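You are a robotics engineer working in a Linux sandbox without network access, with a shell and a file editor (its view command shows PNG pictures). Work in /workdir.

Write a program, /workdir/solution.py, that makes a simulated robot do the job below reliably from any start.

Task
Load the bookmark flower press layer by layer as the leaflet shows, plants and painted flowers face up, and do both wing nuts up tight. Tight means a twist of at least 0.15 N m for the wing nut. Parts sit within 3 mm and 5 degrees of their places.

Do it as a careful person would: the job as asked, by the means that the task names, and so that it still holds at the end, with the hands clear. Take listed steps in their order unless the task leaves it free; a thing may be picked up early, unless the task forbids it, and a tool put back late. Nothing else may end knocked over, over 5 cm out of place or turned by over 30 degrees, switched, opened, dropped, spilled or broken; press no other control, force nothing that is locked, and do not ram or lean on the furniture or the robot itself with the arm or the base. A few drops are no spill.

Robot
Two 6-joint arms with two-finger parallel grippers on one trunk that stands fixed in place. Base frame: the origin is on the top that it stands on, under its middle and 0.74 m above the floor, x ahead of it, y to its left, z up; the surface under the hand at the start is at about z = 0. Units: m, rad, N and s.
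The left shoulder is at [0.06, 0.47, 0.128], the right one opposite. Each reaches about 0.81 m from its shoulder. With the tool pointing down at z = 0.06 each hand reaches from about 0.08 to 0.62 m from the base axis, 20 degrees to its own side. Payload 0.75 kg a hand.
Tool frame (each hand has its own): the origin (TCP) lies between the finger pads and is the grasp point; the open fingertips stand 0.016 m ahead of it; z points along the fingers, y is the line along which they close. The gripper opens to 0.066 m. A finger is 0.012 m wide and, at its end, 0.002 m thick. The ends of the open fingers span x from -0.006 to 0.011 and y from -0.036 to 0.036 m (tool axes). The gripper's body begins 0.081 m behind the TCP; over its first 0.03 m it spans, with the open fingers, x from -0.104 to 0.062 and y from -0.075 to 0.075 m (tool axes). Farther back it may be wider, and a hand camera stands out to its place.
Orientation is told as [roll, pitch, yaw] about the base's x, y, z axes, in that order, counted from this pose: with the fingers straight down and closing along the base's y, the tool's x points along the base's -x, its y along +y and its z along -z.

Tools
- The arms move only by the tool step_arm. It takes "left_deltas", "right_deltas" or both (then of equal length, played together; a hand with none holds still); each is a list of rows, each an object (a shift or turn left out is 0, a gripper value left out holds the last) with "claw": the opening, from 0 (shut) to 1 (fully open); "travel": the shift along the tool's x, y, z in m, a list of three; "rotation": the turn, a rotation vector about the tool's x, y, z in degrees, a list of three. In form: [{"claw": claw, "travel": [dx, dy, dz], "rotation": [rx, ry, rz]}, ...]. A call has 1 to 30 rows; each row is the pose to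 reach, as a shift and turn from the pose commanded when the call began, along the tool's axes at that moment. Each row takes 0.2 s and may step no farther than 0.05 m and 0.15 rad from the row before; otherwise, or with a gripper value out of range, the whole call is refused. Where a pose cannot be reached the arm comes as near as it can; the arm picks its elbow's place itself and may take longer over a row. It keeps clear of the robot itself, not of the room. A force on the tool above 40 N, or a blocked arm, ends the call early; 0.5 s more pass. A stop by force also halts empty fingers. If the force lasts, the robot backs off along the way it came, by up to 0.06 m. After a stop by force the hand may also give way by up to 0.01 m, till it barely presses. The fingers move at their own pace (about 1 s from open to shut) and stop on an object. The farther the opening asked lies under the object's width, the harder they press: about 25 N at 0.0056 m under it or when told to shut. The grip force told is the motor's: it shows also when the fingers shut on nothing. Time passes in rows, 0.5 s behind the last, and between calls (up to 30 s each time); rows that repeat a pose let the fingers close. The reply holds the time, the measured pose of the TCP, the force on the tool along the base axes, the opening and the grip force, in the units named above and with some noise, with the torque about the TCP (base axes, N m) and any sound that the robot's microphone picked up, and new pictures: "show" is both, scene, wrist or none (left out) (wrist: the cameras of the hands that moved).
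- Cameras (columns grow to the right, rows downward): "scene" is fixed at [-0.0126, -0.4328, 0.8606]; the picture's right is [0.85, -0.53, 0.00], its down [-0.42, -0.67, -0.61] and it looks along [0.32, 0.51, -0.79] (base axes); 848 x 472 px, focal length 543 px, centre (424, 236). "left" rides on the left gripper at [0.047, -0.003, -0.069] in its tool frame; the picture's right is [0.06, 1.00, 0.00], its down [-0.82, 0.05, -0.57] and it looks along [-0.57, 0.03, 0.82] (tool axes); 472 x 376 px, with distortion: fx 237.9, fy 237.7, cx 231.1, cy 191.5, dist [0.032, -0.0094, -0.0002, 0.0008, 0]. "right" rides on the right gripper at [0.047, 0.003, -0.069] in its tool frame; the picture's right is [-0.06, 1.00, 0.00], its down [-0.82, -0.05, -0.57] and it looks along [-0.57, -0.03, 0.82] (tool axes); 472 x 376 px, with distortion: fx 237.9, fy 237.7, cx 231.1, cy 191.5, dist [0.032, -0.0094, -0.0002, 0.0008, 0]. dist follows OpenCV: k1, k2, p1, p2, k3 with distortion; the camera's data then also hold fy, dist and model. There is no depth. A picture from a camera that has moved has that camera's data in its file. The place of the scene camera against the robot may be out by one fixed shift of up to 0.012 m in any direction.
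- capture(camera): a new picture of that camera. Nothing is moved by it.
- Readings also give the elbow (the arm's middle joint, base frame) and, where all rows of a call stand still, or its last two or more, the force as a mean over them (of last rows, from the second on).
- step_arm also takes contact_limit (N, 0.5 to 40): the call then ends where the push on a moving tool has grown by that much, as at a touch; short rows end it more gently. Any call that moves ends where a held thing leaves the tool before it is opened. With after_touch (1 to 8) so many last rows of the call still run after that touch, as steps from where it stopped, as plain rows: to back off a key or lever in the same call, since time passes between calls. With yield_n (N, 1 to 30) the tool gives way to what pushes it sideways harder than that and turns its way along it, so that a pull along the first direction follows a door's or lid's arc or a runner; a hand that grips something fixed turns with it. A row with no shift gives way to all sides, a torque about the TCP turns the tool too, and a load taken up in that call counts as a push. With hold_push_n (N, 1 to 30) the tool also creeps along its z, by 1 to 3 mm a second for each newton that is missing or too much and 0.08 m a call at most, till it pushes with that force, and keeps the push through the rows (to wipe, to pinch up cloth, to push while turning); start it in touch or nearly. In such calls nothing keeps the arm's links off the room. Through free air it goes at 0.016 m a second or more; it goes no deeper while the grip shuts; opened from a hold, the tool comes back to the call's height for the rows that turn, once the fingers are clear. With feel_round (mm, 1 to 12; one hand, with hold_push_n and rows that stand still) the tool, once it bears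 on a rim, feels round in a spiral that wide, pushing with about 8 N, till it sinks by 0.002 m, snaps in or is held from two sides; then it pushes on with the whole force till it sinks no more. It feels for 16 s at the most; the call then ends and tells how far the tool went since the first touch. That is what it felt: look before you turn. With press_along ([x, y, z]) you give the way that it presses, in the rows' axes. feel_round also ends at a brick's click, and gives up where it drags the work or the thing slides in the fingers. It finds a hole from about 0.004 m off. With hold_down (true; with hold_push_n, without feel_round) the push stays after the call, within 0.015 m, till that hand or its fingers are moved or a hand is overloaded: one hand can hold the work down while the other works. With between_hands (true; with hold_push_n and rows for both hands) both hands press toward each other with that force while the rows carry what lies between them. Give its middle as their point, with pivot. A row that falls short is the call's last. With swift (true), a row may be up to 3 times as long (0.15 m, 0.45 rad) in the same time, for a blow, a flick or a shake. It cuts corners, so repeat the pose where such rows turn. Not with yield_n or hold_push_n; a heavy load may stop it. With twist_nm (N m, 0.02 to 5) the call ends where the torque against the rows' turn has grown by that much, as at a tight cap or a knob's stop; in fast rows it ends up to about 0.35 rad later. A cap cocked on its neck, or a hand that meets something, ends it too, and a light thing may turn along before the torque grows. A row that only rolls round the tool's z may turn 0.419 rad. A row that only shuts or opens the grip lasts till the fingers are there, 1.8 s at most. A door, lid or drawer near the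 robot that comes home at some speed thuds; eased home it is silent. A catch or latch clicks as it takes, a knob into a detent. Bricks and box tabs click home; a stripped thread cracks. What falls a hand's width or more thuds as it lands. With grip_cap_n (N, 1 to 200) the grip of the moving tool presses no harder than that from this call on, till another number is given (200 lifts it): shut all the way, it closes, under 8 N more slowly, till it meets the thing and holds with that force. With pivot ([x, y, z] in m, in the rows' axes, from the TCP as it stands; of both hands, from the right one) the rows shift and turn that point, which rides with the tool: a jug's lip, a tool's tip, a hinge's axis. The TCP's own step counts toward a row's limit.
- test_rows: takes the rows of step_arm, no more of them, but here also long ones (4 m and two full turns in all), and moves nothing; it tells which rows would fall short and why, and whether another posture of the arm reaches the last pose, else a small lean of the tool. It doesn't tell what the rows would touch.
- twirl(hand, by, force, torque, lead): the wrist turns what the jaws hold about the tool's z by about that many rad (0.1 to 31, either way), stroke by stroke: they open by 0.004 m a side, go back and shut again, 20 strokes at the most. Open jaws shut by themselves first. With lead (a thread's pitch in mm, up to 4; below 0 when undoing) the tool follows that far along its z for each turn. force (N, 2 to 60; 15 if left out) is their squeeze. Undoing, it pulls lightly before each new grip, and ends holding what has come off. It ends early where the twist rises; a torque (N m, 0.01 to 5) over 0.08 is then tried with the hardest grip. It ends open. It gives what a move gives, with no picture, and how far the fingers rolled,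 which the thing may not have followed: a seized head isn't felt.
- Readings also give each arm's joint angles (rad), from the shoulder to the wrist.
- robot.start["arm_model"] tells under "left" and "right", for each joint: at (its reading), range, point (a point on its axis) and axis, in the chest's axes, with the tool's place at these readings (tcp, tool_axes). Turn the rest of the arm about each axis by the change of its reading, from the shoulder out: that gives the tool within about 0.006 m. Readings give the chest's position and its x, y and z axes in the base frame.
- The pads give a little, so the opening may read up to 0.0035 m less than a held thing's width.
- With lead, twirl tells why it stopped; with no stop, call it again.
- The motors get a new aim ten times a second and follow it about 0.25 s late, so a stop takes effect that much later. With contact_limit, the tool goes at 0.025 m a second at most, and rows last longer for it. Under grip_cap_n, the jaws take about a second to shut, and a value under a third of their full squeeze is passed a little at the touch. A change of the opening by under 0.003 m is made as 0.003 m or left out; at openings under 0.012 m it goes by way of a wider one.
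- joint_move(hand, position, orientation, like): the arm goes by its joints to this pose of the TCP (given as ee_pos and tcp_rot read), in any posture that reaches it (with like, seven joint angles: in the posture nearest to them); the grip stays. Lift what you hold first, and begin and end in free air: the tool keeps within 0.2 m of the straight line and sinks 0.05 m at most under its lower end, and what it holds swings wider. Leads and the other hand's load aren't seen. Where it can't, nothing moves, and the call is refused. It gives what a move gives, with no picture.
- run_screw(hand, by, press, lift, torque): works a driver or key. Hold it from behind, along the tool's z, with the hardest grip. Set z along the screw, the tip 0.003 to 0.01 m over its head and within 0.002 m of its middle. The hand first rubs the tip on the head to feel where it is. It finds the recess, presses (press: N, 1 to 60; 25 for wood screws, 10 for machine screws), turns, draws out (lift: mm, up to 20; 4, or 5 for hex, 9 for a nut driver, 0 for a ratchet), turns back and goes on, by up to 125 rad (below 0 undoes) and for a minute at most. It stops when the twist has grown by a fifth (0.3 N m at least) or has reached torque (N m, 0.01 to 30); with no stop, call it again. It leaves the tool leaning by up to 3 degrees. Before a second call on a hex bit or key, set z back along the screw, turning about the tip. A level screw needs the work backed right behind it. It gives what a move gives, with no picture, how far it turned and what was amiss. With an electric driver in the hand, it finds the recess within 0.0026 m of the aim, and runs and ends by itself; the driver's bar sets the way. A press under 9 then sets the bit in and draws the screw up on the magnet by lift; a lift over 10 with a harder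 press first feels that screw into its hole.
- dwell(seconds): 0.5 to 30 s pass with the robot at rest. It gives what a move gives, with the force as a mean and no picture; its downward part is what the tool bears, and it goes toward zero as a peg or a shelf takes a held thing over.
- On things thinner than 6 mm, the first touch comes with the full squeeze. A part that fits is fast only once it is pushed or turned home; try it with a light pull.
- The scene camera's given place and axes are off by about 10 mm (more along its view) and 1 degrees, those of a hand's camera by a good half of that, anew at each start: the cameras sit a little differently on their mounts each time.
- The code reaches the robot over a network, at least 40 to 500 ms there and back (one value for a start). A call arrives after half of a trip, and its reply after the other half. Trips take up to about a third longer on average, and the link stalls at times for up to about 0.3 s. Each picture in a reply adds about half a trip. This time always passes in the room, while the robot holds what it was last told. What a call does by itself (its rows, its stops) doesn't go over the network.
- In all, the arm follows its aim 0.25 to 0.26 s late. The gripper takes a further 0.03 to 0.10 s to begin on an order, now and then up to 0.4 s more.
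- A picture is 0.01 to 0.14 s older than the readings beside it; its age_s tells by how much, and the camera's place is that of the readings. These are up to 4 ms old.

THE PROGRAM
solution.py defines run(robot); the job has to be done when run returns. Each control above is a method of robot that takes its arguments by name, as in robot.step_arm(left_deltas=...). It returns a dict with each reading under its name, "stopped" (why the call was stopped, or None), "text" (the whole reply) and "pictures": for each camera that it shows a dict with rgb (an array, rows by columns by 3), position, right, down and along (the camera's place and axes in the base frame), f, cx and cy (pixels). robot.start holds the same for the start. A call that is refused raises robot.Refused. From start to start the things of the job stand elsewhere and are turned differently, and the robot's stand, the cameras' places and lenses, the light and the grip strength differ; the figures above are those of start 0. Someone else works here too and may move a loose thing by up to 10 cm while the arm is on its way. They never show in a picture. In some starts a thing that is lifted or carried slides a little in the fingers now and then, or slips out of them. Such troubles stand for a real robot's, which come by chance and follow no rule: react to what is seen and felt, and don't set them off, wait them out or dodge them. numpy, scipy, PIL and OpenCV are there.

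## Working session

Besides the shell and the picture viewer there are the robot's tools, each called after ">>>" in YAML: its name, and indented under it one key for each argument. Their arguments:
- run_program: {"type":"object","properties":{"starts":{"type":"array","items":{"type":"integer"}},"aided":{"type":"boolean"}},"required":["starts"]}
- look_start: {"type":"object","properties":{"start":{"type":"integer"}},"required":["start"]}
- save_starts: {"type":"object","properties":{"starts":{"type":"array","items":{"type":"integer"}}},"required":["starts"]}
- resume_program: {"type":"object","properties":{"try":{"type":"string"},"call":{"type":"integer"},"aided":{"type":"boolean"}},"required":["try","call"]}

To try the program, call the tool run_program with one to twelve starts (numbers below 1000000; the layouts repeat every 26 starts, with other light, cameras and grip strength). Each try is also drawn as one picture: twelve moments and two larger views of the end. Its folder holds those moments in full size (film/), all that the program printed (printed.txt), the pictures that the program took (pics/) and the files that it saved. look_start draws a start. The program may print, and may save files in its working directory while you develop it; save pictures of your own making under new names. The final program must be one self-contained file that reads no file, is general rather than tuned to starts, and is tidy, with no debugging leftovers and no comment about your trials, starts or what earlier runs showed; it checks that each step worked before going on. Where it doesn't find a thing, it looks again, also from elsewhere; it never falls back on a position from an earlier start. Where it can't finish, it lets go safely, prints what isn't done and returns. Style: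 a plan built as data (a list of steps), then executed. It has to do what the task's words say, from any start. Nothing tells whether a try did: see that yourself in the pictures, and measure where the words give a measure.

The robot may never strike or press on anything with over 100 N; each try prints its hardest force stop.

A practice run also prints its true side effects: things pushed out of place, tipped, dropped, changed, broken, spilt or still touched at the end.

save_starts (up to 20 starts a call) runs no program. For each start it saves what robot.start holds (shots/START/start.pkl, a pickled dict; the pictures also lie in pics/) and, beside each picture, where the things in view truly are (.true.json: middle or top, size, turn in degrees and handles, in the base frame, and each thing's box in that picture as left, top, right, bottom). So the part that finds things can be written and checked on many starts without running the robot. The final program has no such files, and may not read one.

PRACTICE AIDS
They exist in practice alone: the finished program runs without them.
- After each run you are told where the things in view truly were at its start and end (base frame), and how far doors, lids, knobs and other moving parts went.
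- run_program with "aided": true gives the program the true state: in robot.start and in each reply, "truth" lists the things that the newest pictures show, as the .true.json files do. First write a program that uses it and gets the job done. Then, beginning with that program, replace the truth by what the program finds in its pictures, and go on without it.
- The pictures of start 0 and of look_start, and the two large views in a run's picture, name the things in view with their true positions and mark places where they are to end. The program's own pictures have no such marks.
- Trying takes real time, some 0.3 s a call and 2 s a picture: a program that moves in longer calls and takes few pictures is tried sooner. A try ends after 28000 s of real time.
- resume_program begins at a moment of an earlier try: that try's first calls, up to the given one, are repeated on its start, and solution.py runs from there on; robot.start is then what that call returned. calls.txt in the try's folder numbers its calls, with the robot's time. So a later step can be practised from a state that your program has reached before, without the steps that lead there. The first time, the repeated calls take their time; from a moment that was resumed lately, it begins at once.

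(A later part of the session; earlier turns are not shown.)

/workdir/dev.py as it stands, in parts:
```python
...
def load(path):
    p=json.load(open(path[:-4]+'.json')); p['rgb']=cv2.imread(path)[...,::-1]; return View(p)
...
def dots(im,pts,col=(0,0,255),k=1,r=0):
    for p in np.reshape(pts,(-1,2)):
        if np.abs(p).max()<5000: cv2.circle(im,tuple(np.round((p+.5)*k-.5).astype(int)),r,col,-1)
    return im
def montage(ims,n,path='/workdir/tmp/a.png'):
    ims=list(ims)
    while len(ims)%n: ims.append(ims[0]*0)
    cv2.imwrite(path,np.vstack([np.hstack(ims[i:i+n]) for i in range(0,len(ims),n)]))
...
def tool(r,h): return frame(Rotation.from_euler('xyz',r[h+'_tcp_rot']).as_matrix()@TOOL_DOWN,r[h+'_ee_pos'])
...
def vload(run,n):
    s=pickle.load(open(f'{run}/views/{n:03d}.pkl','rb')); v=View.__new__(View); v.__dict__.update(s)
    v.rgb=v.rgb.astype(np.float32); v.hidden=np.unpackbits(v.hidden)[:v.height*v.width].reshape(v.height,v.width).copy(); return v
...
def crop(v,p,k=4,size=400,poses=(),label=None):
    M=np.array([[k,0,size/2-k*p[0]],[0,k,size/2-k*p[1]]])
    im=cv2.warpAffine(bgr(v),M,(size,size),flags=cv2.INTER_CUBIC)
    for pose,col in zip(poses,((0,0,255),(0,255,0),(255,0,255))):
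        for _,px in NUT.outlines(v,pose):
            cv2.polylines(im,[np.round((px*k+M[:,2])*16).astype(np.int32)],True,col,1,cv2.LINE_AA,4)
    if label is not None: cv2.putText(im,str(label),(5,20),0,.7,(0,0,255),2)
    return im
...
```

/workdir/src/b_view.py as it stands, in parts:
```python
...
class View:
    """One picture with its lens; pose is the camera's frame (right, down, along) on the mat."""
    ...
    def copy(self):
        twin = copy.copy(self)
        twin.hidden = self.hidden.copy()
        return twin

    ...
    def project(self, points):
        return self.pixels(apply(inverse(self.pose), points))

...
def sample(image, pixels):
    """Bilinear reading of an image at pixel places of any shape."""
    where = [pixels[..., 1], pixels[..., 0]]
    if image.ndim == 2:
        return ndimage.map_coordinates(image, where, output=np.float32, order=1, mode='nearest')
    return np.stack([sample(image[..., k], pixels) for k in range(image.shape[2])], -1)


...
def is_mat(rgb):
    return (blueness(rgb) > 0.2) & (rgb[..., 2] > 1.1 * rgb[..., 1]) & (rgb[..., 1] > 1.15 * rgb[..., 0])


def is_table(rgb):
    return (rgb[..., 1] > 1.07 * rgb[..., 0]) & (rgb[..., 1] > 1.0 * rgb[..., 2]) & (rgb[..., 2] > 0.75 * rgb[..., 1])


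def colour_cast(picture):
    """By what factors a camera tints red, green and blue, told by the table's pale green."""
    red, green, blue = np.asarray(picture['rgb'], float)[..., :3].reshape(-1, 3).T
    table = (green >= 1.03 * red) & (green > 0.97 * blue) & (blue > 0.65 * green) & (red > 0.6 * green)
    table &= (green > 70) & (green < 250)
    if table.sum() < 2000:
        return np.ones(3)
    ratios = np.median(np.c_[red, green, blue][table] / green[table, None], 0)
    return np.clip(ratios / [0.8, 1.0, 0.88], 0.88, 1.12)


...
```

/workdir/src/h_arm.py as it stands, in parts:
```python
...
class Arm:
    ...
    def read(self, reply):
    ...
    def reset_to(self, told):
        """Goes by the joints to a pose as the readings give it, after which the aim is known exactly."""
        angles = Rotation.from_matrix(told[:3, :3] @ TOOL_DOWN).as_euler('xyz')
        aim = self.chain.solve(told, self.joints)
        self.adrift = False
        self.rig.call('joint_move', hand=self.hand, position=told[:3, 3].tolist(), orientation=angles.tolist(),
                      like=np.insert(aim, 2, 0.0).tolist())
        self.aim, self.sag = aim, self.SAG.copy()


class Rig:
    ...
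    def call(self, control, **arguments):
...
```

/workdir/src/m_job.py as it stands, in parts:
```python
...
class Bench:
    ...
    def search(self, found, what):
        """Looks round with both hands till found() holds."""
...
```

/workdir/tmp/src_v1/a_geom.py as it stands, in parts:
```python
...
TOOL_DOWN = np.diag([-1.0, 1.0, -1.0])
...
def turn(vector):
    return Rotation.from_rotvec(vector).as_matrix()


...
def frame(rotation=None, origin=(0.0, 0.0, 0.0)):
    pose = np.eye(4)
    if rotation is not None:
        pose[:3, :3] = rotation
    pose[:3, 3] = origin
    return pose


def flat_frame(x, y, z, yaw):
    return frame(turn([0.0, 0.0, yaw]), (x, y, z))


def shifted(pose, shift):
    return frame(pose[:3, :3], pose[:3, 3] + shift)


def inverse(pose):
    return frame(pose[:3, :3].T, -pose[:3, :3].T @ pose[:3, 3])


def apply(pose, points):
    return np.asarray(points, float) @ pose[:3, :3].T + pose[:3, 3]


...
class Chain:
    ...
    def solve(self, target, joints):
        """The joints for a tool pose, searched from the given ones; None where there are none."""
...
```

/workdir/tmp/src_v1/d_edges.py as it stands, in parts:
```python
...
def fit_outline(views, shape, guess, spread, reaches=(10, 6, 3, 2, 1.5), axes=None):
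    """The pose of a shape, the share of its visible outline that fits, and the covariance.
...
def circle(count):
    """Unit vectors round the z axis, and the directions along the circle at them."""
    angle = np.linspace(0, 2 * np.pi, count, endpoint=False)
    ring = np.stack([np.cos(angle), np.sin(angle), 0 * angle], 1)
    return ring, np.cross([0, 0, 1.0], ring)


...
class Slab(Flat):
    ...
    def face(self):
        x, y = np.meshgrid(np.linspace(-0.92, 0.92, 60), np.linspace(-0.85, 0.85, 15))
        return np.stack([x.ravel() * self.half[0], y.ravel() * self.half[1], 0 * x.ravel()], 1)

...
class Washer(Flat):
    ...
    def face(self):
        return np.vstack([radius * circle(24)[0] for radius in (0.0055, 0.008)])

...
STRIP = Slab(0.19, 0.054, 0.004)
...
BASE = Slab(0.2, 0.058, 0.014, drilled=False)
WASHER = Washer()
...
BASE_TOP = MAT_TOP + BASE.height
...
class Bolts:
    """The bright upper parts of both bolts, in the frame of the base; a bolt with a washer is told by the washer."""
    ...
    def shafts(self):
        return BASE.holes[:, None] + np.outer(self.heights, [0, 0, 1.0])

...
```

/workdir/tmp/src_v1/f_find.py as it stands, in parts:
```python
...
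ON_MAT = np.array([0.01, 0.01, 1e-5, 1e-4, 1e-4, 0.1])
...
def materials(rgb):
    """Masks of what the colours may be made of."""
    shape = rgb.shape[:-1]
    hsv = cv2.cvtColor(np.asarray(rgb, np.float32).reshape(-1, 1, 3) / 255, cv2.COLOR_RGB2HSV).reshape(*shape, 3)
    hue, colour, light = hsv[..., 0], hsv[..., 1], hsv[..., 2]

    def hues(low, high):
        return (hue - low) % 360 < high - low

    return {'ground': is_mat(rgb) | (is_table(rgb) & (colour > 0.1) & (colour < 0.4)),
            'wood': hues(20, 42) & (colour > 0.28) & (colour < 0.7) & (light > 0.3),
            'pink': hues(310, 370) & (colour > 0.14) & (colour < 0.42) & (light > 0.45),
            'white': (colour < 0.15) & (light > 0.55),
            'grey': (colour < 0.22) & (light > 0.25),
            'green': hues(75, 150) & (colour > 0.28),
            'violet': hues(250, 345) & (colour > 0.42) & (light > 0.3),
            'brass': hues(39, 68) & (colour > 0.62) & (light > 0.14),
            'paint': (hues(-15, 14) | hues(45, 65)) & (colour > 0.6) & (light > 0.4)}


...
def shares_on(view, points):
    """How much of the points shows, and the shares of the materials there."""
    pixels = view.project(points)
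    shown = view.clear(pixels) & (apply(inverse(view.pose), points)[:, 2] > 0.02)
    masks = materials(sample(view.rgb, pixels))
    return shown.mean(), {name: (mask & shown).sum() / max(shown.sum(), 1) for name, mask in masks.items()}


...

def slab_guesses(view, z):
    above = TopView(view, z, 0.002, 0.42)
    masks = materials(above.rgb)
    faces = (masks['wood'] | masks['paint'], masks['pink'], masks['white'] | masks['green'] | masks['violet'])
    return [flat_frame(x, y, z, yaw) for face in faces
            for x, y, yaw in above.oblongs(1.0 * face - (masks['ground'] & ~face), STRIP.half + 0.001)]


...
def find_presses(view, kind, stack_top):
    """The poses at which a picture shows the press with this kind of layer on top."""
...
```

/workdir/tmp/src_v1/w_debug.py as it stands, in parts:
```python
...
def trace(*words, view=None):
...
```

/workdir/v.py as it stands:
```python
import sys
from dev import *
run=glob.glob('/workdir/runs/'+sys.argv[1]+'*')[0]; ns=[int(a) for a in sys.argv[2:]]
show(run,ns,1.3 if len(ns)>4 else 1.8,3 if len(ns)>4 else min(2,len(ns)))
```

```bash
cd /workdir; python - <<'EOF'
def sub(path, old, new, count=1):
    s=open(path).read()
    assert s.count(old)>=1, (path, old)
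    open(path,'w').write(s.replace(old,new,count))
p='src/h_arm.py'
sub(p,"""        aim = self.chain.solve(told, self.joints)
        self.adrift = False
        self.rig.call('joint_move', hand=self.hand, position=told[:3, 3].tolist(), orientation=angles.tolist(),
                      like=np.insert(aim, 2, 0.0).tolist())
        self.aim, self.sag = aim, self.SAG.copy()
""","""        like = self.chain.solve(told, self.joints)
        self.adrift = False
        self.rig.call('joint_move', hand=self.hand, position=told[:3, 3].tolist(), orientation=angles.tolist(),
                      like=np.insert(self.joints if like is None else like, 2, 0.0).tolist())
        aim, self.sag = self.chain.solve(told, self.joints), self.SAG.copy()
        self.aim = self.joints + self.sag if aim is None else aim
""")
EOF
cat > t16.py <<'EOF'
from dev import *
for s in range(26):
    st=pickle.load(open(f'shots/{s}/start.pkl','rb'))
    out=[]
    for h in ('left','right'):
        p=st['pictures'][h]; c=colour_cast(p)
        v=View(p,c); t=is_table(v.rgb)
        m=is_mat(v.rgb)
        out.append('%s n%6d G%4.0f mat %s'%(np.round(c,3), t.sum(), np.median(v.rgb[t][:,1]), np.round(np.median(v.rgb[m],0)) if m.any() else None))
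    print(s,' | '.join(out))
for r in sorted(glob.glob('runs/019*')):
    print(r,[np.round(colour_cast({'rgb':cv2.imread(f)[...,::-1]}),3) for f in sorted(glob.glob(r+'/pics/00[025]_[lr]*.png'))])
EOF
python t16.py; sed -n 234,296p runs/019_start0/trace.txt | cut -c1-150
```

```text
0 [1.022 1.    1.008] n 41792 G 150 mat [ 49.  85. 120.] | [1.002 1.    0.979] n 10265 G  35 mat [ 44.  81. 116.]
1 [0.99  1.    1.021] n 53086 G 121 mat [24. 55. 83.] | [0.972 1.    0.946] n  9732 G 106 mat [ 37.  74. 112.]
2 [0.978 1.    1.021] n 43545 G 144 mat [ 35.  71. 102.] | [1.03  1.    0.967] n  4027 G 102 mat [27. 59. 88.]
3 [1.003 1.    0.982] n 43775 G 164 mat [ 43.  80. 113.] | [1.04  1.    1.007] n  5975 G  20 mat [ 33.  69. 102.]
4 [1.066 1.    0.975] n 51454 G 173 mat [ 47.  83. 118.] | [1.018 1.    0.967] n  9018 G 103 mat [ 45.  82. 124.]
5 [1.071 1.    0.936] n 41933 G 123 mat [ 37.  69. 101.] | [1.084 1.    0.886] n  8806 G  97 mat [29. 58. 90.]
6 [0.98  1.    1.063] n 39007 G 142 mat [ 48.  87. 122.] | [0.997 1.    0.998] n  9870 G 103 mat [ 42.  80. 119.]
7 [1.031 1.    1.001] n 35611 G 125 mat [33. 67. 98.] | [0.98  1.    1.019] n  9024 G  87 mat [23. 58. 85.]
8 [1.008 1.    0.96 ] n 31423 G 124 mat [27. 55. 82.] | [1.074 1.    0.88 ] n  9001 G  79 mat [20. 49. 76.]
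9 [0.96  1.    1.062] n 36852 G 158 mat [ 44.  87. 125.] | [0.938 1.    1.035] n 12481 G  76 mat [27. 61. 94.]
10 [0.989 1.    0.993] n 43981 G 142 mat [ 34.  72. 107.] | [1.028 1.    0.989] n  6259 G  77 mat [22. 56. 88.]
11 [1.086 1.    0.939] n 43110 G 154 mat [ 40.  76. 110.] | [1.027 1.    0.894] n 11354 G 105 mat [ 33.  66. 103.]
12 [0.973 1.    1.028] n 37649 G 131 mat [24. 57. 86.] | [0.957 1.    0.986] n  9731 G 102 mat [25. 60. 90.]
13 [0.949 1.    1.074] n 42007 G 143 mat [ 39.  74. 105.] | [1.019 1.    1.03 ] n  6650 G  93 mat [ 36.  74. 108.]
14 [1.082 1.    0.985] n 45902 G 182 mat [ 45.  81. 117.] | [1.1   1.    0.905] n 71509 G 113 mat [34. 62. 93.]
15 [1.042 1.    0.942] n 42510 G 142 mat [ 39.  72. 104.] | [1.017 1.    0.947] n 25361 G 116 mat [ 39.  73. 108.]
16 [0.987 1.    1.031] n 33140 G 140 mat [ 43.  85. 123.] | [1.023 1.    0.933] n  9632 G  87 mat [27. 60. 94.]
17 [0.983 1.    1.031] n 34972 G 143 mat [ 43.  82. 118.] | [0.964 1.    1.001] n 10159 G  90 mat [30. 65. 99.]
18 [0.991 1.    1.056] n 46903 G 144 mat [ 46.  86. 119.] | [1.035 1.    1.031] n 10559 G  20 mat [ 38.  79. 114.]
19 [1.024 1.    1.001] n 45219 G 134 mat [ 37.  73. 106.] | [1.021 1.    0.971] n 66843 G 142 mat [ 32.  70. 105.]
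20 [1.016 1.    1.003] n 38385 G 151 mat [ 34.  69. 102.] | [0.951 1.    0.997] n  9873 G  89 mat [32. 63. 97.]
21 [0.993 1.    1.03 ] n 45811 G 158 mat [ 39.  78. 114.] | [1.037 1.    0.947] n 14207 G 115 mat [ 32.  68. 102.]
22 [1.009 1.    0.982] n 40715 G 154 mat [ 44.  83. 121.] | [1.017 1.    0.959] n 67336 G 129 mat [30. 65. 98.]
23 [1.005 1.    1.01 ] n 43564 G 128 mat [ 35.  72. 105.] | [1.12 1.   1.12] n 45675 G 158 mat [26. 70. 97.]
24 [0.966 1.    1.005] n 45304 G 120 mat [29. 65. 96.] | [0.979 1.    1.025] n 15469 G  24 mat [28. 65. 95.]
25 [1.009 1.    1.018] n 42756 G 179 mat [ 50.  90. 129.] | [0.981 1.    0.979] n 12253 G 107 mat [ 36.  73. 108.]
runs/019_start0 [array([1.022, 1.   , 1.008]), array([1.002, 1.   , 0.979]), array([1.003, 1.   , 1.002]), array([1.02 , 1.   , 0.991])]
runs/019_start19 [array([1.024, 1.   , 1.001]), array([1.021, 1.   , 0.971]), array([1.013, 1.   , 0.983]), array([0.995, 1.   , 0.994])]
runs/019_start5 [array([1.071, 1.   , 0.936]), array([1.084, 1.   , 0.886]), array([1.058, 1.   , 0.934]), array([1.084, 1.   , 0.904])]
runs/019_start9 [array([0.96 , 1.   , 1.062]), array([0.938, 1.   , 1.035]), array([0.947, 1.   , 1.058]), array([0.969, 1.   , 1.064])]
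c201 t322 === STEP ('lay', 'washer', -1)
c203 t329 v67 look right n 1494 surprise [0.079 0.542 0.424 0.62  0.875 0.212] odd 2 tool [-117.4   26.4  110.9]
c203 t329 noted [('washer', [-115.0, 25.0, 19.0]), ('washer', [-115.0, -25.0, 19.0])]
c204 t331 v68 look right n 1138 surprise [-0.2  0.1 -0.1 -1.5 -0.9 -1.3] odd 3 tool [-114.4   23.4   54.1]
c204 t331 grasp washer right [-115.3   24.9   19. ] 0.00413187415976326 held [ 2.   0.  11.1] cost 0.20
c207 t335 settle 3 worst 0.95
c210 t338 settle 2 worst 0.72
c211 t340 gripped 0.0192 off [ 0.3 -0.8 -2.9 -2.9 -1.5 -6. ]
c212 t342 v69 look right n 1018 surprise [ 0.025 -0.087 -0.227 -0.467 -0.275  0.119] odd 1 tool [-115.9   23.1   43.8]
c212 t342 held [-0.1 -0.8  0.5 -0.7 -1.4  0.1] 1.00
c213 t345 v70 look right n 1470 surprise [-0.   0.2 -0.1 -1.   0.   0.6] odd 0 tool [-14.6 -84.4 118.8]
c213 t345 held [-0.  -0.   0.   1.9 -1.4 -0.2] 0.96
c213 t345 press [-14.6   0.2] 0.89 [-15.2   0. ] 89.82 0.72 [0.8 0.2 9.3]
c215 t349 v71 look right n 1339 surprise [-0.1 -0.   0.4 -0.9 -0.1 -0.2] odd 4 tool [-15.8 -82.7  87.6]
c215 t349 held [ 0.5 -0.  -0.8 -2.5 18.   0.2] 1.00
c217 t351 settle 2 worst 0.94
c218 t0 v72 look right n 1341 surprise [-0.1    0.184 -0.114  0.066  0.189 -0.346] odd 1 tool [-14.3 -81.9  83.2]
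c218 t0 held [-0.  -0.   0.  -0.4  4.6  0. ] 1.00
c222 t0 v73 look right n 1309 surprise [-0.1 -0.2  0.2  0.2 -0.2 -1.3] odd 3 tool [-13.5 -80.9  75.6]
c222 t0 held [ -2.7   0.3   4.3  17.7 390.   -2.8] 0.88
c222 t0 entry [ 3.2  3.7 -6.1] [-5.5 -7.5  6.1]
c224 t360 v74 look right n 1506 surprise [ 0.3 -0.  -0.2 -0.3  1.4  1.5] odd 4 tool [-14.1 -78.9 104. ]
c224 t360 in place? [-0.225 -0.334 -0.   ] 0.76 True
c224 t360 press [-14.6   0.1] 1.00 [-15.6  -0.3] 90.01 1.00 [0.8 0.3 9.3]
c224 t360    TRUTH washer [0.36, -0.048, 0.059] -36.0 0 
c224 t360    TRUTH washer [0.26, 0.01, 0.018] -90.0 0 
c224 t360    TRUTH press base [0.36, 0.035, 0.038] -90.0 0 
c224 t360 STATE 8 saved at call 224
c224 t360 === STEP ('lay', 'washer', 1)
c226 t367 v75 look left n 1921 surprise [ 0.3 -0.1  0.3  0.5  2.5  0.6] odd 1 tool [-113.9  -28.4  107.4]
c226 t367 noted [('washer', [-115.0, -25.0, 19.0])]
c227 t368 v76 look left n 1309 surprise [ 0.  -0.2 -0.   1.7  1.3 -0.5] odd 2 tool [-112.4  -26.2   54.1]
c227 t368 grasp washer left [-115.2  -25.1   19. ] 0.0013176107950051462 held [ 3.  0. 11.] cost 0.00
c228 t370 settle 1 worst 0.85
c234 t377 settle 5 worst 0.97
c235 t379 gripped 0.0192 off [ 0.4 -0.1  0.7 -0.6  0.2  5. ]
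c236 t381 v77 look left n 1221 surprise [ 0.003  0.028  0.039  0.249 -0.084  0.497] odd 0 tool [-113.3  -25.8   53.8]
c236 t381 held [ 0.1 -0.2 -0.4 -0.7  5.5  0. ] 0.98
c237 t384 v78 look left n 1953 surprise [ 0.1 -0.3 -0.2  0.2 -1.6 -0.3] odd 1 tool [-11.2  80.5 122. ]
c237 t384 held [-0.5  0.1  0.7 -1.8  6.4  0. ] 0.80
c237 t384 press [-14.8   0.5] 1.00 [-14.7   0.2] 90.37 0.81 [0.8 0.2 9.3]
c239 t387 v79 look left n 1885 surprise [-0.161  0.242  0.086  0.388  0.685 -0.494] odd 3 tool [-13.6  81.6  90.5]
c239 t387 held [ 0.4 -0.  -0.7 -1.   9.5  0. ] 0.98
c247 t396 settle 8 worst 0.87
c248 t0 v80 look left n 1835 surprise [-0.   0.2  0.   0.6  1.5 -0.1] odd 3 tool [-12.7  80.2  85.6]
c248 t0 held [ 0.3 -0.  -0.5 -1.6 10.3  0. ] 0.98
c251 t0 v81 look left n 1774 surprise [-0.  -0.   0.1 -1.1 -0.6 -0.1] odd 1 tool [-13.2  81.2  75.6]
c251 t0 held [  1.6  -0.1  -3.5   0.4 -57.    0. ] 0.80
c251 t0 entry [-1.9  1.6 -1.7] [-1.8  2.   3.3]
c253 t402 v82 look left n 1955 surprise [-0.009 -0.183 -0.015 -0.04  -0.045  0.417] odd 1 tool [-10.4  81.7 119.3]
c253 t402 held [  -1.4    0.     2.8   -1.  -195.7    0. ] 0.78
c253 t402 press [-15.1   0.8] 0.98 [-14.9   0.5] 90.41 0.81 [0.8 0.2 9.3]
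c255 t406 v83 look left n 1838 surprise [-0.3 -0.   0.2  1.3 -1.4 -0.4] odd 4 tool [-10.9  79.8  86.6]
c255 t406 held [ -0.2   0.1   0.4  -0.9 -10.8  -0.1] 0.98
c261 t413 settle 6 worst 0.88
c262 t0 v84 look left n 1825 surprise [ 0.3 -0.2  0.6 -0.8 -1.5  3.1] odd 19 tool [-10.   79.1  83.2]
c262 t0 held [ -0.    0.    0.1  -0.2 -14.2  -0. ] 1.00
c266 t0 v85 look left n 1797 surprise [-0.1  0.2  0.   0.7  2.4 -0.5] odd 7 tool [-10.3  78.6  75.9]
c266 t0 held [ -7.9   0.4  12.4  18.6 587.2   0.8] 0.78
c266 t0 entry [  3.7  -3.  -17.2] [-8.6  9.2  5.5]
c268 t422 v86 look left n 2104 surprise [-0.037 -0.13  -0.765  0.065  0.476 -0.337] odd 8 tool [-11.1  77.5 103.9]
c268 t422 in place? [-0.432  0.292 -0.   ] 0.32 True
c268 t422 TROUBLE the washer does not lie in its place
```

```bash
cd /workdir; python - <<'EOF'
def sub(path, old, new, count=1):
    s=open(path).read()
    assert s.count(old)>=1, (path, old)
    open(path,'w').write(s.replace(old,new,count))
sub('src/b_view.py',"table = (green >= 1.03 * red) & (green > 0.97 * blue) & (blue > 0.65 * green) & (red > 0.6 * green)",
"table = (red > 0.6 * green) & (red < 0.92 * green) & (blue > 0.65 * green) & (blue < 1.03 * green)")
sub('src/f_find.py',"'white': (colour < 0.15) & (light > 0.55),","'white': (colour < 0.21) & (light > 0.55),")
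sub('src/f_find.py',"def slab_guesses(view, z):",'''def fit_held(view, shape, held):
    """How a part sits in the fingers, searched from how it sat before, and the share of its outline that fits."""
    pinch = frame(None, (0.003, 0, 0.011))
    if shape is WASHER:
        spread, pitches, enough = np.array([0.001, 0.001, 0.001, 0.03, 0.2, 0.02]), (0, 0.3, -0.3, 0.6, -0.6), 0.9
    else:
        spread, pitches, enough = np.array([0.004, 0.001, 0.005, 0.03, 0.06, 0.02]), (0, 0.12, -0.12, 0.26, -0.26), 0.7
    best = held, 0.0
    for slide in ((0, 0, 0), (0, 0, 0.003), (-0.006, 0, 0.002), (0.006, 0, 0.002)):
        for pitch in pitches:
            guess = view.tool @ pinch @ frame(turn([0, pitch, 0]), slide) @ inverse(pinch) @ held
            pose, share, _ = fit_outline([view], shape, guess, spread * (1 + any(slide)), (8, 4, 2, 1.5), view.tool)
            if share > best[1]:
                best = inverse(view.tool) @ pose, share
            if share > enough:
                return best
        if best[1] > 0.7:
            break
    return best


def slab_guesses(view, z):''')
EOF
cat > t17.py <<'EOF'
from dev import *
import time
def run(r,ns):
    ims=[]
    held=frame(TOOL_DOWN,(0.003,0,0.011))
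    for n in ns:
        v=vload(r,n); t=time.time()
        held,share=fit_held(v,WASHER,held)
        print(n,np.round(held[:3,3]*1e3,1),'pitch %.2f roll %.2f'%(held[0,2],held[1,2]),'%.2f'%share,'centre',np.round(apply(v.tool@held,[0,0,-.002])*1e3,1),'%.2fs'%(time.time()-t))
        p=v.project(apply(v.tool,[0.003,0,.011])); k=4
        im=crop(v,p,k,400,label=n)
        for rad,z in ((.01,0),(.0035,0)):
            px=v.project(apply(v.tool@held,circle(24)[0]*rad)); dots(im,(px-p)*k+200,r=1)
        ims.append(im)
    return ims
ims=run('runs/019_start0',[69,70,71,72,73])[-2:]+run('runs/019_start0',[77,78,79,80,81,82,83,84,85])[-6:]
montage(ims,4)
EOF
python t17.py; grep -n "entry\|STEP\|TROUBLE" runs/019_start{5,9,19}/trace.txt | grep -A4 "STEP ('lay', 'washer'" | cut -c1-140
```

```text
69 [1.  0.1 9.9] pitch -0.17 roll -0.00 1.00 centre [-114.9   22.9   31.9] 0.02s
70 [1.  0.  9.8] pitch -0.18 roll -0.00 0.94 centre [-13.9 -83.8 107. ] 0.02s
71 [1.2 0.1 9.5] pitch -0.19 roll -0.00 1.00 centre [-15.3 -82.1  76.1] 0.02s
72 [1.3 0.  9.3] pitch -0.19 roll -0.00 1.00 centre [-13.9 -81.5  71.8] 0.02s
73 [0.5 0.1 9.8] pitch -0.60 roll 0.01 0.92 centre [-13.3 -80.5  64. ] 0.02s
77 [ 3.5 -0.1 11.2] pitch -0.01 roll -0.00 0.96 centre [-116.8  -25.9   40.6] 0.01s
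78 [ 3.3 -0.1 11.5] pitch -0.01 roll -0.00 0.78 centre [-13.5  82.7 108.5] 0.06s
79 [ 3.3 -0.1 11.4] pitch -0.02 roll -0.00 0.98 centre [-15.9  83.7  77.1] 0.01s
80 [ 3.4 -0.1 11.3] pitch -0.02 roll -0.01 0.98 centre [-15.1  82.5  72.2] 0.01s
81 [ 3.4 -0.1 11.2] pitch 0.23 roll -0.00 0.94 centre [-15.4  83.4  62.5] 0.01s
82 [ 3.6 -0.1 11.4] pitch 0.68 roll -0.01 0.90 centre [-12.3  83.4 106.5] 0.05s
83 [ 3.4 -0.  11.4] pitch 0.60 roll -0.01 0.98 centre [-14.4  83.1  74.3] 0.01s
84 [ 3.2 -0.  11.8] pitch 0.59 roll -0.01 1.00 centre [-13.5  82.5  70.6] 0.01s
85 [ 2.3  0.1 11.7] pitch 0.99 roll -0.01 0.73 centre [-12.5  80.9  64.3] 0.05s
runs/019_start9/trace.txt:259:c208 t362 === STEP ('lay', 'washer', -1)
runs/019_start9/trace.txt:279:c227 t0 entry [-1.  -1.2 -1.8] [-2.5 -4.   3.4]
runs/019_start9/trace.txt:293:c246 t0 entry [ 0.1 -0.2 -3.8] [-2.9 -2.9  2.4]
runs/019_start9/trace.txt:302:c249 t417 === STEP ('lay', 'washer', 1)
runs/019_start9/trace.txt:322:c268 t0 entry [ 0.4 -0.1 -7. ] [-10.7  12.4  -0.8]
runs/019_start9/trace.txt:330:c270 t450 === STEP ('fasten', 'wing nut', -1)
runs/019_start9/trace.txt:413:c354 t0 TROUBLE the wing nut does not stand on its bolt
runs/019_start9/trace.txt:490:c427 t795 TROUBLE the right arm stopped: stopped in row 1 (right hand): the held thing left the tool; the comm
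--
runs/019_start19/trace.txt:233:c203 t362 === STEP ('lay', 'washer', -1)
runs/019_start19/trace.txt:253:c221 t0 entry [  2.9  -2.3 -10. ] [-7.  12.2  0.9]
runs/019_start19/trace.txt:261:c223 t397 === STEP ('lay', 'washer', 1)
runs/019_start19/trace.txt:281:c238 t0 entry [ 2.  -1.7 -7.9] [-6.9  7.1  2.9]
runs/019_start19/trace.txt:289:c240 t428 === STEP ('fasten', 'wing nut', -1)
runs/019_start19/trace.txt:308:c255 t470 TROUBLE the left arm stopped: stopped in row 7 (left hand): the held thing left the tool; the comma
runs/019_start19/trace.txt:517:c457 t926 TROUBLE the right arm stopped: stopped in row 2 (right hand): the held thing left the tool; the com
```

View /workdir/tmp/a.png

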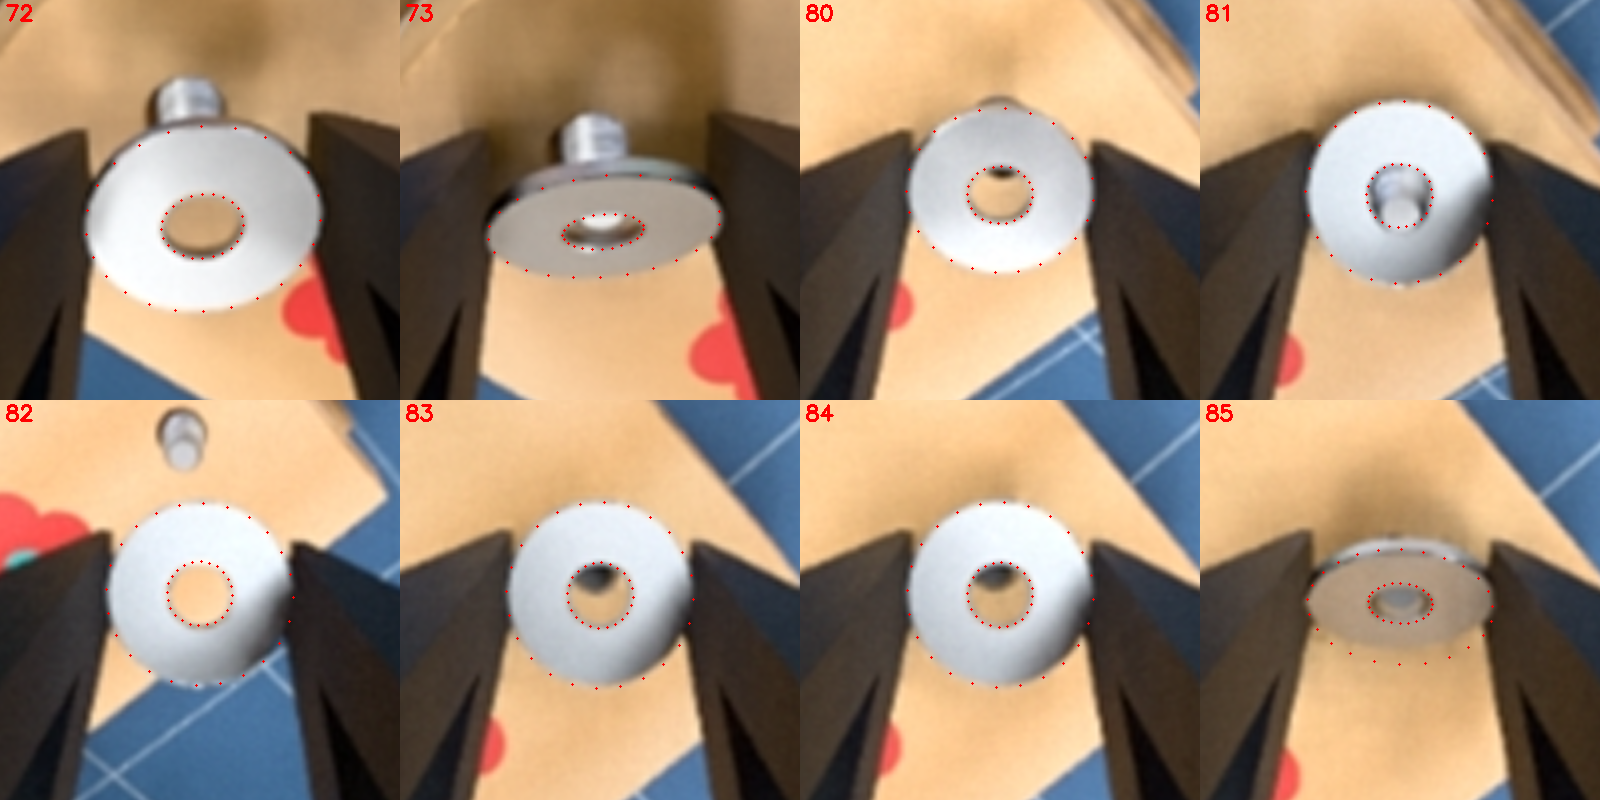

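```bash
cd /workdir; grep -h "in place?" runs/019_*/trace.txt | awk '{print $(NF-2),$(NF-1),$NF}' | tr '\n' ';'; echo; sed -n 1,40p runs/019_start9/trace.txt | cut -c1-150
```

```text
] 0.90 card;0.81 pansy sheet;] 0.91 blotter;0.001] 0.74 card;0.89 fern sheet;] 0.88 blotter;0.92 top board;] 0.76 True;] 0.32 True;0.001] 0.64 card;0.88 pansy sheet;] 0.78 blotter;] 0.79 card;0.89 fern sheet;] 0.86 blotter;0.93 top board;] 0.75 True;] 0.85 True;0.001] 0.54 card;] 0.89 None;0.001] 0.64 card;0.83 pansy sheet;] 0.89 blotter;] 0.89 card;0.82 fern sheet;] 0.90 blotter;0.91 top board;] 0.82 True;] 0.75 True;
c2 t0 v1 look left n 913 surprise [ 0.007 -0.163  0.047  0.331  0.149  0.095] odd 0 tool [-132.4  285.   214.6]
c2 t0 noted [('card', [-100.0, 255.0, 21.0]), ('card', [-139.0, 561.0, 21.0]), ('blotter', [91.0, 255.0, 21.0]), ('fern sheet', [-5.0, 255.0, 21.0])]
c4 t0 v2 look right n 1063 surprise [-0.35  -0.068 -0.075  0.636 -0.703 -0.111] odd 0 tool [-134.6 -255.1  215.8]
c4 t0 noted [('card', [90.0, -255.0, 21.0]), ('blotter', [-100.0, -255.0, 21.0]), ('pansy sheet', [-5.0, -255.0, 21.0]), ('washer', [-115.0, -25.0, 19
c4 t0 === STEP ('lay', 'card', 0)
c6 t15 v3 look left n 2066 surprise [10.   4.1  1.6 18.5  2.5  0.4] odd 4 tool [-31.9 135.7 169.3]
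c6 t15 noted [('card', [-16.0, 10.0, 37.0]), ('washer', [-115.0, 25.0, 19.0]), ('washer', [-115.0, -25.0, 19.0])]
c7 t19 v4 look left n 1914 surprise [-0.1 -0.1 -0.   0.9  1.   1.4] odd 2 tool [-18.   69.9 123.9]
c7 t19 noted [('card', [-15.0, 6.0, 33.0]), ('pansy sheet', [-5.0, -255.0, 21.0])]
c8 t23 v5 look left n 1575 surprise [ 0.2 -0.2 -0.  -0.   1.5 -0.5] odd 2 tool [-15.2  63.5  64.8]
c9 t27 v6 look left n 1523 surprise [ 1.1  0.3  0.4 -0.9  0.9  0.1] odd 2 tool [-97.9 312.1 113.6]
c9 t27 noted [('card', [-100.0, 255.0, 21.0]), ('card', [-18.0, 26.0, 29.0]), ('fern sheet', [-5.0, 255.0, 21.0])]
c10 t29 v7 look left n 1207 surprise [ 0.199  0.031  0.41   0.812 -0.74   0.813] odd 3 tool [-98.7 314.2  53.9]
c10 t29 grasp card left [-100.1  255.    21. ] -90.00158475428576 held [-59.   0.   7.] cost 0.00
c11 t31 settle 1 worst 0.29
c14 t34 settle 2 worst 0.82
c15 t36 gripped 0.0533 off [-0.3 -0.1 -1.   5.4  2.7 -4. ]
c16 t38 v8 look left n 984 surprise [-0.153  0.289 -0.431 -0.664  0.401  0.741] odd 5 tool [-101.6  314.7   52.8]
c16 t38 held [-0.2 -0.3 -0.2  0.  -9.   1.4] 0.91
c17 t42 v9 look left n 1019 surprise [-0.3  0.1  0.1 -1.1 -0.8  0.3] odd 1 tool [-77.7  61.3  93.6]
c17 t42 held [ 0.1 -0.1  0.1 -4.2  1.3  0.4] 0.75
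c17 t42 press [-15.2  -1. ] 0.91 [-15.3   0. ] 90.12 0.58 [0.1 0.1 1.5]
c19 t45 v10 look left n 1230 surprise [ 0.16   0.152 -0.39   0.24   0.112  0.282] odd 1 tool [-15.9  57.4  86. ]
c19 t45 held [-0.2  0.1 -0.1 12.7  1.4 -0.2] 0.87
c22 t48 settle 3 worst 0.98
c23 t0 v11 look left n 1240 surprise [-0.1 -0.3  0.  -0.5  0.8 -1.1] odd 3 tool [-15.4  59.   80.8]
c23 t0 held [ 0.029  0.008  0.001  0.058  0.279 -0.006] 0.91
c26 t0 v12 look left n 1253 surprise [-0.2 -0.   0.   1.  -0.3  0.2] odd 1 tool [-15.2  59.3  72.9]
c26 t0 held [ 0.2  0.  -0.   2.2 -0.4 -0.2] 0.81
c26 t0 entry [ 0.2  0.5 -5.   0.1  0.5 -7.9] [ 3.5 -5.5  4.9]
c27 t54 lower [-0.6  0.1 16.7  6.2  3.4 -0. ] [ 12.4 -17.9  -0.7]
c28 t55 lower [ 1.1  1.1 10.7  1.3  1.2  2.9] [-1.   1.   3.5]
c29 t56 lower [ 0.4 -0.2  0.1  2.3  1.2  2.8] [ 3.4 -2.2  5.3]
c31 t60 v13 look left n 1813 surprise [ 0.049  0.015  0.03   0.031  0.823 -0.642] odd 1 tool [-12.8  61.1 101.8]
c31 t60 in place? [ 0.668 -0.773  0.     0.495 -0.773  0.001] 0.64 card
c31 t60 press [-14.6  -0.9] 0.65 [-15.2   0.1] 90.14 0.79 [0.1 0.2 1.2]
c31 t60    TRUTH corrugated card [0.36, -0.015, 0.025] -90.0 0 
c31 t60    TRUTH corrugated card [0.465, -0.27, 0.019] -90.0 0 
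c31 t60    TRUTH press base [0.36, -0.015, 0.038] -90.0 0 
c31 t60 STATE 1 saved at call 31
```

```bash
cd /workdir; cat > t18.py <<'EOF'
from dev import *
import re
for r in sorted(glob.glob('runs/019*')):
    lines=open(r+'/trace.txt').read().split('\n')
    press=[l for l in lines if ' press [' in l][0]
    nums=[float(x) for x in re.findall(r'-?\d+\.\d*',press.split('press')[1])]
    P=flat_frame(nums[3]/1e3,nums[4]/1e3,BASE_TOP,np.radians(nums[5]))
    last=[i for i,l in enumerate(lines) if 'in place?' in l][0]
    ns=[int(re.search(r' v(\d+) ',l).group(1)) for l in lines[:last+60] if re.search(r' v(\d+) ',l)]
    k=[int(re.search(r' v(\d+) ',l).group(1)) for l in lines[:last] if re.search(r' v(\d+) ',l)][-1]
    out=[]
    for n in ns[:k+6]:
        v=vload(r,n)
        w=shifted(P,[0,0,.004])
        pose,share,_=fit_outline([v],STRIP,w,ON_MAT*[.1,.1,1,1,1,.1],(4,3,2,1.5))
        b=fit_outline([v],BASE,P,ON_MAT*[.1,.1,1,1,1,.1],(4,3,2,1.5))[1]
        shown,_=shares_on(v,apply(w,STRIP.face()))
        col=np.median(sample(v.rgb,v.project(apply(w,STRIP.face()))),0)
        hb=[ (round(s,2),round(sh['grey'],2)) for s,sh in (shares_on(v,apply(P,x)) for x in Bolts(BASE_TOP).shafts())]
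        if shown>0.5: print(r[-7:],n,'*' if n>=k else ' ','strip %.2f base %.2f shown %.2f'%(share,b,shown),np.round(col/col[0],2),hb,len(list(find_presses(v,'base',BASE_TOP))))
EOF
python t18.py
```

```text
_start0 3   strip 0.53 base 0.99 shown 1.00 [1.   0.77 0.52] [(np.float64(1.0), np.float64(1.0)), (np.float64(1.0), np.float64(1.0))] 1
_start0 4   strip 0.44 base 0.98 shown 1.00 [1.   0.76 0.51] [(np.float64(1.0), np.float64(1.0)), (np.float64(1.0), np.float64(1.0))] 1
_start0 5   strip 0.41 base 0.98 shown 1.00 [1.   0.76 0.51] [(np.float64(1.0), np.float64(1.0)), (np.float64(1.0), np.float64(1.0))] 1
_start0 6   strip 0.72 base 0.96 shown 1.00 [1.   0.78 0.55] [(np.float64(0.32), np.float64(1.0)), (np.float64(1.0), np.float64(1.0))] 1
_start0 9   strip 0.30 base 0.49 shown 0.72 [1.   0.78 0.53] [(np.float64(1.0), np.float64(1.0)), (np.float64(1.0), np.float64(1.0))] 0
_start0 10   strip 0.00 base 0.18 shown 1.00 [1.   0.78 0.53] [(np.float64(1.0), np.float64(0.0)), (np.float64(1.0), np.float64(0.0))] 0
_start0 11   strip 0.00 base 0.17 shown 1.00 [1.   0.79 0.53] [(np.float64(1.0), np.float64(0.0)), (np.float64(1.0), np.float64(0.0))] 0
_start0 12   strip 0.02 base 0.17 shown 1.00 [1.   0.78 0.53] [(np.float64(1.0), np.float64(0.0)), (np.float64(1.0), np.float64(0.0))] 0
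_start0 13   strip 0.00 base 0.17 shown 1.00 [1.   0.78 0.53] [(np.float64(1.0), np.float64(0.0)), (np.float64(1.0), np.float64(0.53))] 0
_start0 14   strip 0.32 base 0.49 shown 0.69 [1.   0.78 0.54] [(np.float64(1.0), np.float64(1.0)), (np.float64(1.0), np.float64(1.0))] 0
_start0 15   strip 0.00 base 0.18 shown 1.00 [1.   0.78 0.53] [(np.float64(1.0), np.float64(0.0)), (np.float64(1.0), np.float64(0.0))] 0
_start0 16   strip 0.00 base 0.15 shown 1.00 [1.   0.78 0.53] [(np.float64(1.0), np.float64(0.0)), (np.float64(1.0), np.float64(0.0))] 0
_start0 17   strip 0.00 base 0.12 shown 1.00 [1.   0.78 0.53] [(np.float64(1.0), np.float64(0.16)), (np.float64(1.0), np.float64(0.68))] 0
_start0 18 * strip 0.89 base 0.81 shown 1.00 [1.   0.79 0.55] [(np.float64(1.0), np.float64(1.0)), (np.float64(1.0), np.float64(1.0))] 1
_start0 19 * strip 0.86 base 0.91 shown 0.98 [1.   0.78 0.54] [(np.float64(1.0), np.float64(1.0)), (np.float64(0.0), np.float64(0.0))] 1
_start0 22 * strip 0.42 base 0.33 shown 0.66 [1.   0.78 0.53] [(np.float64(1.0), np.float64(1.0)), (np.float64(1.0), np.float64(1.0))] 0
_start0 23 * strip 0.12 base 0.00 shown 1.00 [1.   0.75 0.78] [(np.float64(1.0), np.float64(0.58)), (np.float64(1.0), np.float64(0.26))] 0
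_start0 24 * strip 0.12 base 0.00 shown 1.00 [1.   0.72 0.78] [(np.float64(1.0), np.float64(0.58)), (np.float64(1.0), np.float64(0.26))] 0
start19 3   strip 0.49 base 0.99 shown 1.00 [1.   0.75 0.47] [(np.float64(1.0), np.float64(1.0)), (np.float64(1.0), np.float64(1.0))] 1
start19 4   strip 0.41 base 0.98 shown 1.00 [1.   0.75 0.47] [(np.float64(1.0), np.float64(1.0)), (np.float64(1.0), np.float64(1.0))] 1
start19 5   strip 0.39 base 0.98 shown 1.00 [1.   0.75 0.47] [(np.float64(1.0), np.float64(1.0)), (np.float64(1.0), np.float64(1.0))] 1
start19 6   strip 0.69 base 0.95 shown 1.00 [1.   0.77 0.53] [(np.float64(0.0), np.float64(0.0)), (np.float64(1.0), np.float64(1.0))] 1
start19 9   strip 0.26 base 0.48 shown 0.66 [1.   0.76 0.49] [(np.float64(1.0), np.float64(1.0)), (np.float64(1.0), np.float64(1.0))] 0
start19 10   strip 0.00 base 0.16 shown 1.00 [1.   0.76 0.48] [(np.float64(1.0), np.float64(0.0)), (np.float64(1.0), np.float64(0.0))] 0
start19 11   strip 0.00 base 0.13 shown 1.00 [1.   0.76 0.48] [(np.float64(1.0), np.float64(0.0)), (np.float64(1.0), np.float64(0.0))] 0
start19 12   strip 0.00 base 0.07 shown 1.00 [1.   0.76 0.48] [(np.float64(1.0), np.float64(0.16)), (np.float64(1.0), np.float64(0.26))] 0
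start19 13 * strip 0.64 base 0.98 shown 1.00 [1.   0.77 0.52] [(np.float64(1.0), np.float64(1.0)), (np.float64(1.0), np.float64(1.0))] 1
start19 14 * strip 0.71 base 0.79 shown 1.00 [1.   0.78 0.53] [(np.float64(1.0), np.float64(1.0)), (np.float64(1.0), np.float64(1.0))] 1
start19 15 * strip 0.68 base 0.75 shown 1.00 [1.   0.78 0.54] [(np.float64(1.0), np.float64(1.0)), (np.float64(1.0), np.float64(0.84))] 0
start19 16 * strip 0.52 base 0.73 shown 1.00 [1.   0.78 0.54] [(np.float64(1.0), np.float64(1.0)), (np.float64(0.89), np.float64(0.65))] 0
start19 17 * strip 0.56 base 0.36 shown 0.60 [1.   0.78 0.52] [(np.float64(1.0), np.float64(1.0)), (np.float64(1.0), np.float64(1.0))] 0
start19 18 * strip 0.00 base 0.00 shown 1.00 [1.   0.87 0.92] [(np.float64(1.0), np.float64(1.0)), (np.float64(1.0), np.float64(0.21))] 0
start19 19 * strip 0.00 base 0.00 shown 1.00 [1.   0.87 0.92] [(np.float64(1.0), np.float64(1.0)), (np.float64(1.0), np.float64(0.21))] 0
_start5 3   strip 0.51 base 0.99 shown 1.00 [1.   0.7  0.39] [(np.float64(1.0), np.float64(1.0)), (np.float64(1.0), np.float64(1.0))] 1
_start5 4   strip 0.47 base 0.98 shown 1.00 [1.   0.7  0.39] [(np.float64(1.0), np.float64(1.0)), (np.float64(1.0), np.float64(1.0))] 1
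_start5 5   strip 0.41 base 0.97 shown 1.00 [1.   0.7  0.39] [(np.float64(1.0), np.float64(1.0)), (np.float64(1.0), np.float64(1.0))] 1
_start5 6   strip 0.64 base 0.93 shown 1.00 [1.   0.73 0.45] [(np.float64(0.0), np.float64(0.0)), (np.float64(1.0), np.float64(1.0))] 1
_start5 9   strip 0.31 base 0.48 shown 0.74 [1.   0.72 0.41] [(np.float64(1.0), np.float64(1.0)), (np.float64(1.0), np.float64(1.0))] 0
_start5 10   strip 0.00 base 0.16 shown 1.00 [1.   0.72 0.41] [(np.float64(1.0), np.float64(0.0)), (np.float64(1.0), np.float64(0.0))] 0
_start5 11   strip 0.00 base 0.15 shown 1.00 [1.   0.72 0.41] [(np.float64(1.0), np.float64(0.0)), (np.float64(1.0), np.float64(0.0))] 0
_start5 12   strip 0.11 base 0.15 shown 1.00 [1.   0.72 0.41] [(np.float64(1.0), np.float64(0.11)), (np.float64(1.0), np.float64(0.47))] 0
_start5 13 * strip 0.54 base 0.75 shown 1.00 [1.   0.73 0.45] [(np.float64(1.0), np.float64(1.0)), (np.float64(1.0), np.float64(1.0))] 1
_start5 14 * strip 0.81 base 0.94 shown 0.93 [1.   0.72 0.43] [(np.float64(1.0), np.float64(0.95)), (np.float64(0.0), np.float64(0.0))] 1
_start5 15 * strip 0.87 base 0.68 shown 1.00 [1.   0.72 0.43] [(np.float64(1.0), np.float64(1.0)), (np.float64(1.0), np.float64(1.0))] 1
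_start5 16 * strip 0.86 base 0.78 shown 1.00 [1.   0.73 0.44] [(np.float64(1.0), np.float64(1.0)), (np.float64(1.0), np.float64(1.0))] 1
_start9 3   strip 0.27 base 0.99 shown 1.00 [1.   0.79 0.56] [(np.float64(1.0), np.float64(1.0)), (np.float64(1.0), np.float64(1.0))] 1
_start9 4   strip 0.36 base 0.98 shown 1.00 [1.   0.79 0.55] [(np.float64(1.0), np.float64(1.0)), (np.float64(1.0), np.float64(1.0))] 1
_start9 5   strip 0.39 base 0.98 shown 1.00 [1.   0.79 0.56] [(np.float64(1.0), np.float64(1.0)), (np.float64(1.0), np.float64(1.0))] 1
_start9 6   strip 0.69 base 0.94 shown 1.00 [1.   0.81 0.61] [(np.float64(0.0), np.float64(0.0)), (np.float64(1.0), np.float64(1.0))] 1
_start9 9   strip 0.29 base 0.48 shown 0.66 [1.   0.8  0.57] [(np.float64(1.0), np.float64(1.0)), (np.float64(1.0), np.float64(1.0))] 0
_start9 10   strip 0.00 base 0.18 shown 1.00 [1.   0.81 0.57] [(np.float64(1.0), np.float64(0.0)), (np.float64(1.0), np.float64(0.0))] 0
_start9 11   strip 0.00 base 0.17 shown 1.00 [1.   0.81 0.57] [(np.float64(1.0), np.float64(0.0)), (np.float64(1.0), np.float64(0.0))] 0
_start9 12   strip 0.00 base 0.17 shown 1.00 [1.   0.81 0.57] [(np.float64(1.0), np.float64(0.21)), (np.float64(1.0), np.float64(0.53))] 0
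_start9 13 * strip 0.64 base 0.59 shown 1.00 [1.   0.82 0.59] [(np.float64(1.0), np.float64(1.0)), (np.float64(1.0), np.float64(1.0))] 1
_start9 14 * strip 0.97 base 0.87 shown 0.84 [1.  0.8 0.6] [(np.float64(1.0), np.float64(1.0)), (np.float64(0.0), np.float64(0.0))] 1
_start9 17 * strip 0.49 base 0.47 shown 0.78 [1.   0.82 0.62] [(np.float64(1.0), np.float64(1.0)), (np.float64(1.0), np.float64(1.0))] 0
_start9 18 * strip 0.00 base 0.00 shown 1.00 [1.   0.92 0.94] [(np.float64(1.0), np.float64(1.0)), (np.float64(1.0), np.float64(0.16))] 0
_start9 19 * strip 0.00 base 0.00 shown 1.00 [1.   0.91 0.94] [(np.float64(1.0), np.float64(0.89)), (np.float64(1.0), np.float64(0.11))] 0
```

```bash
cd /workdir; python v.py 019_start19 4 13 14 6
```

```text
(no output)
```

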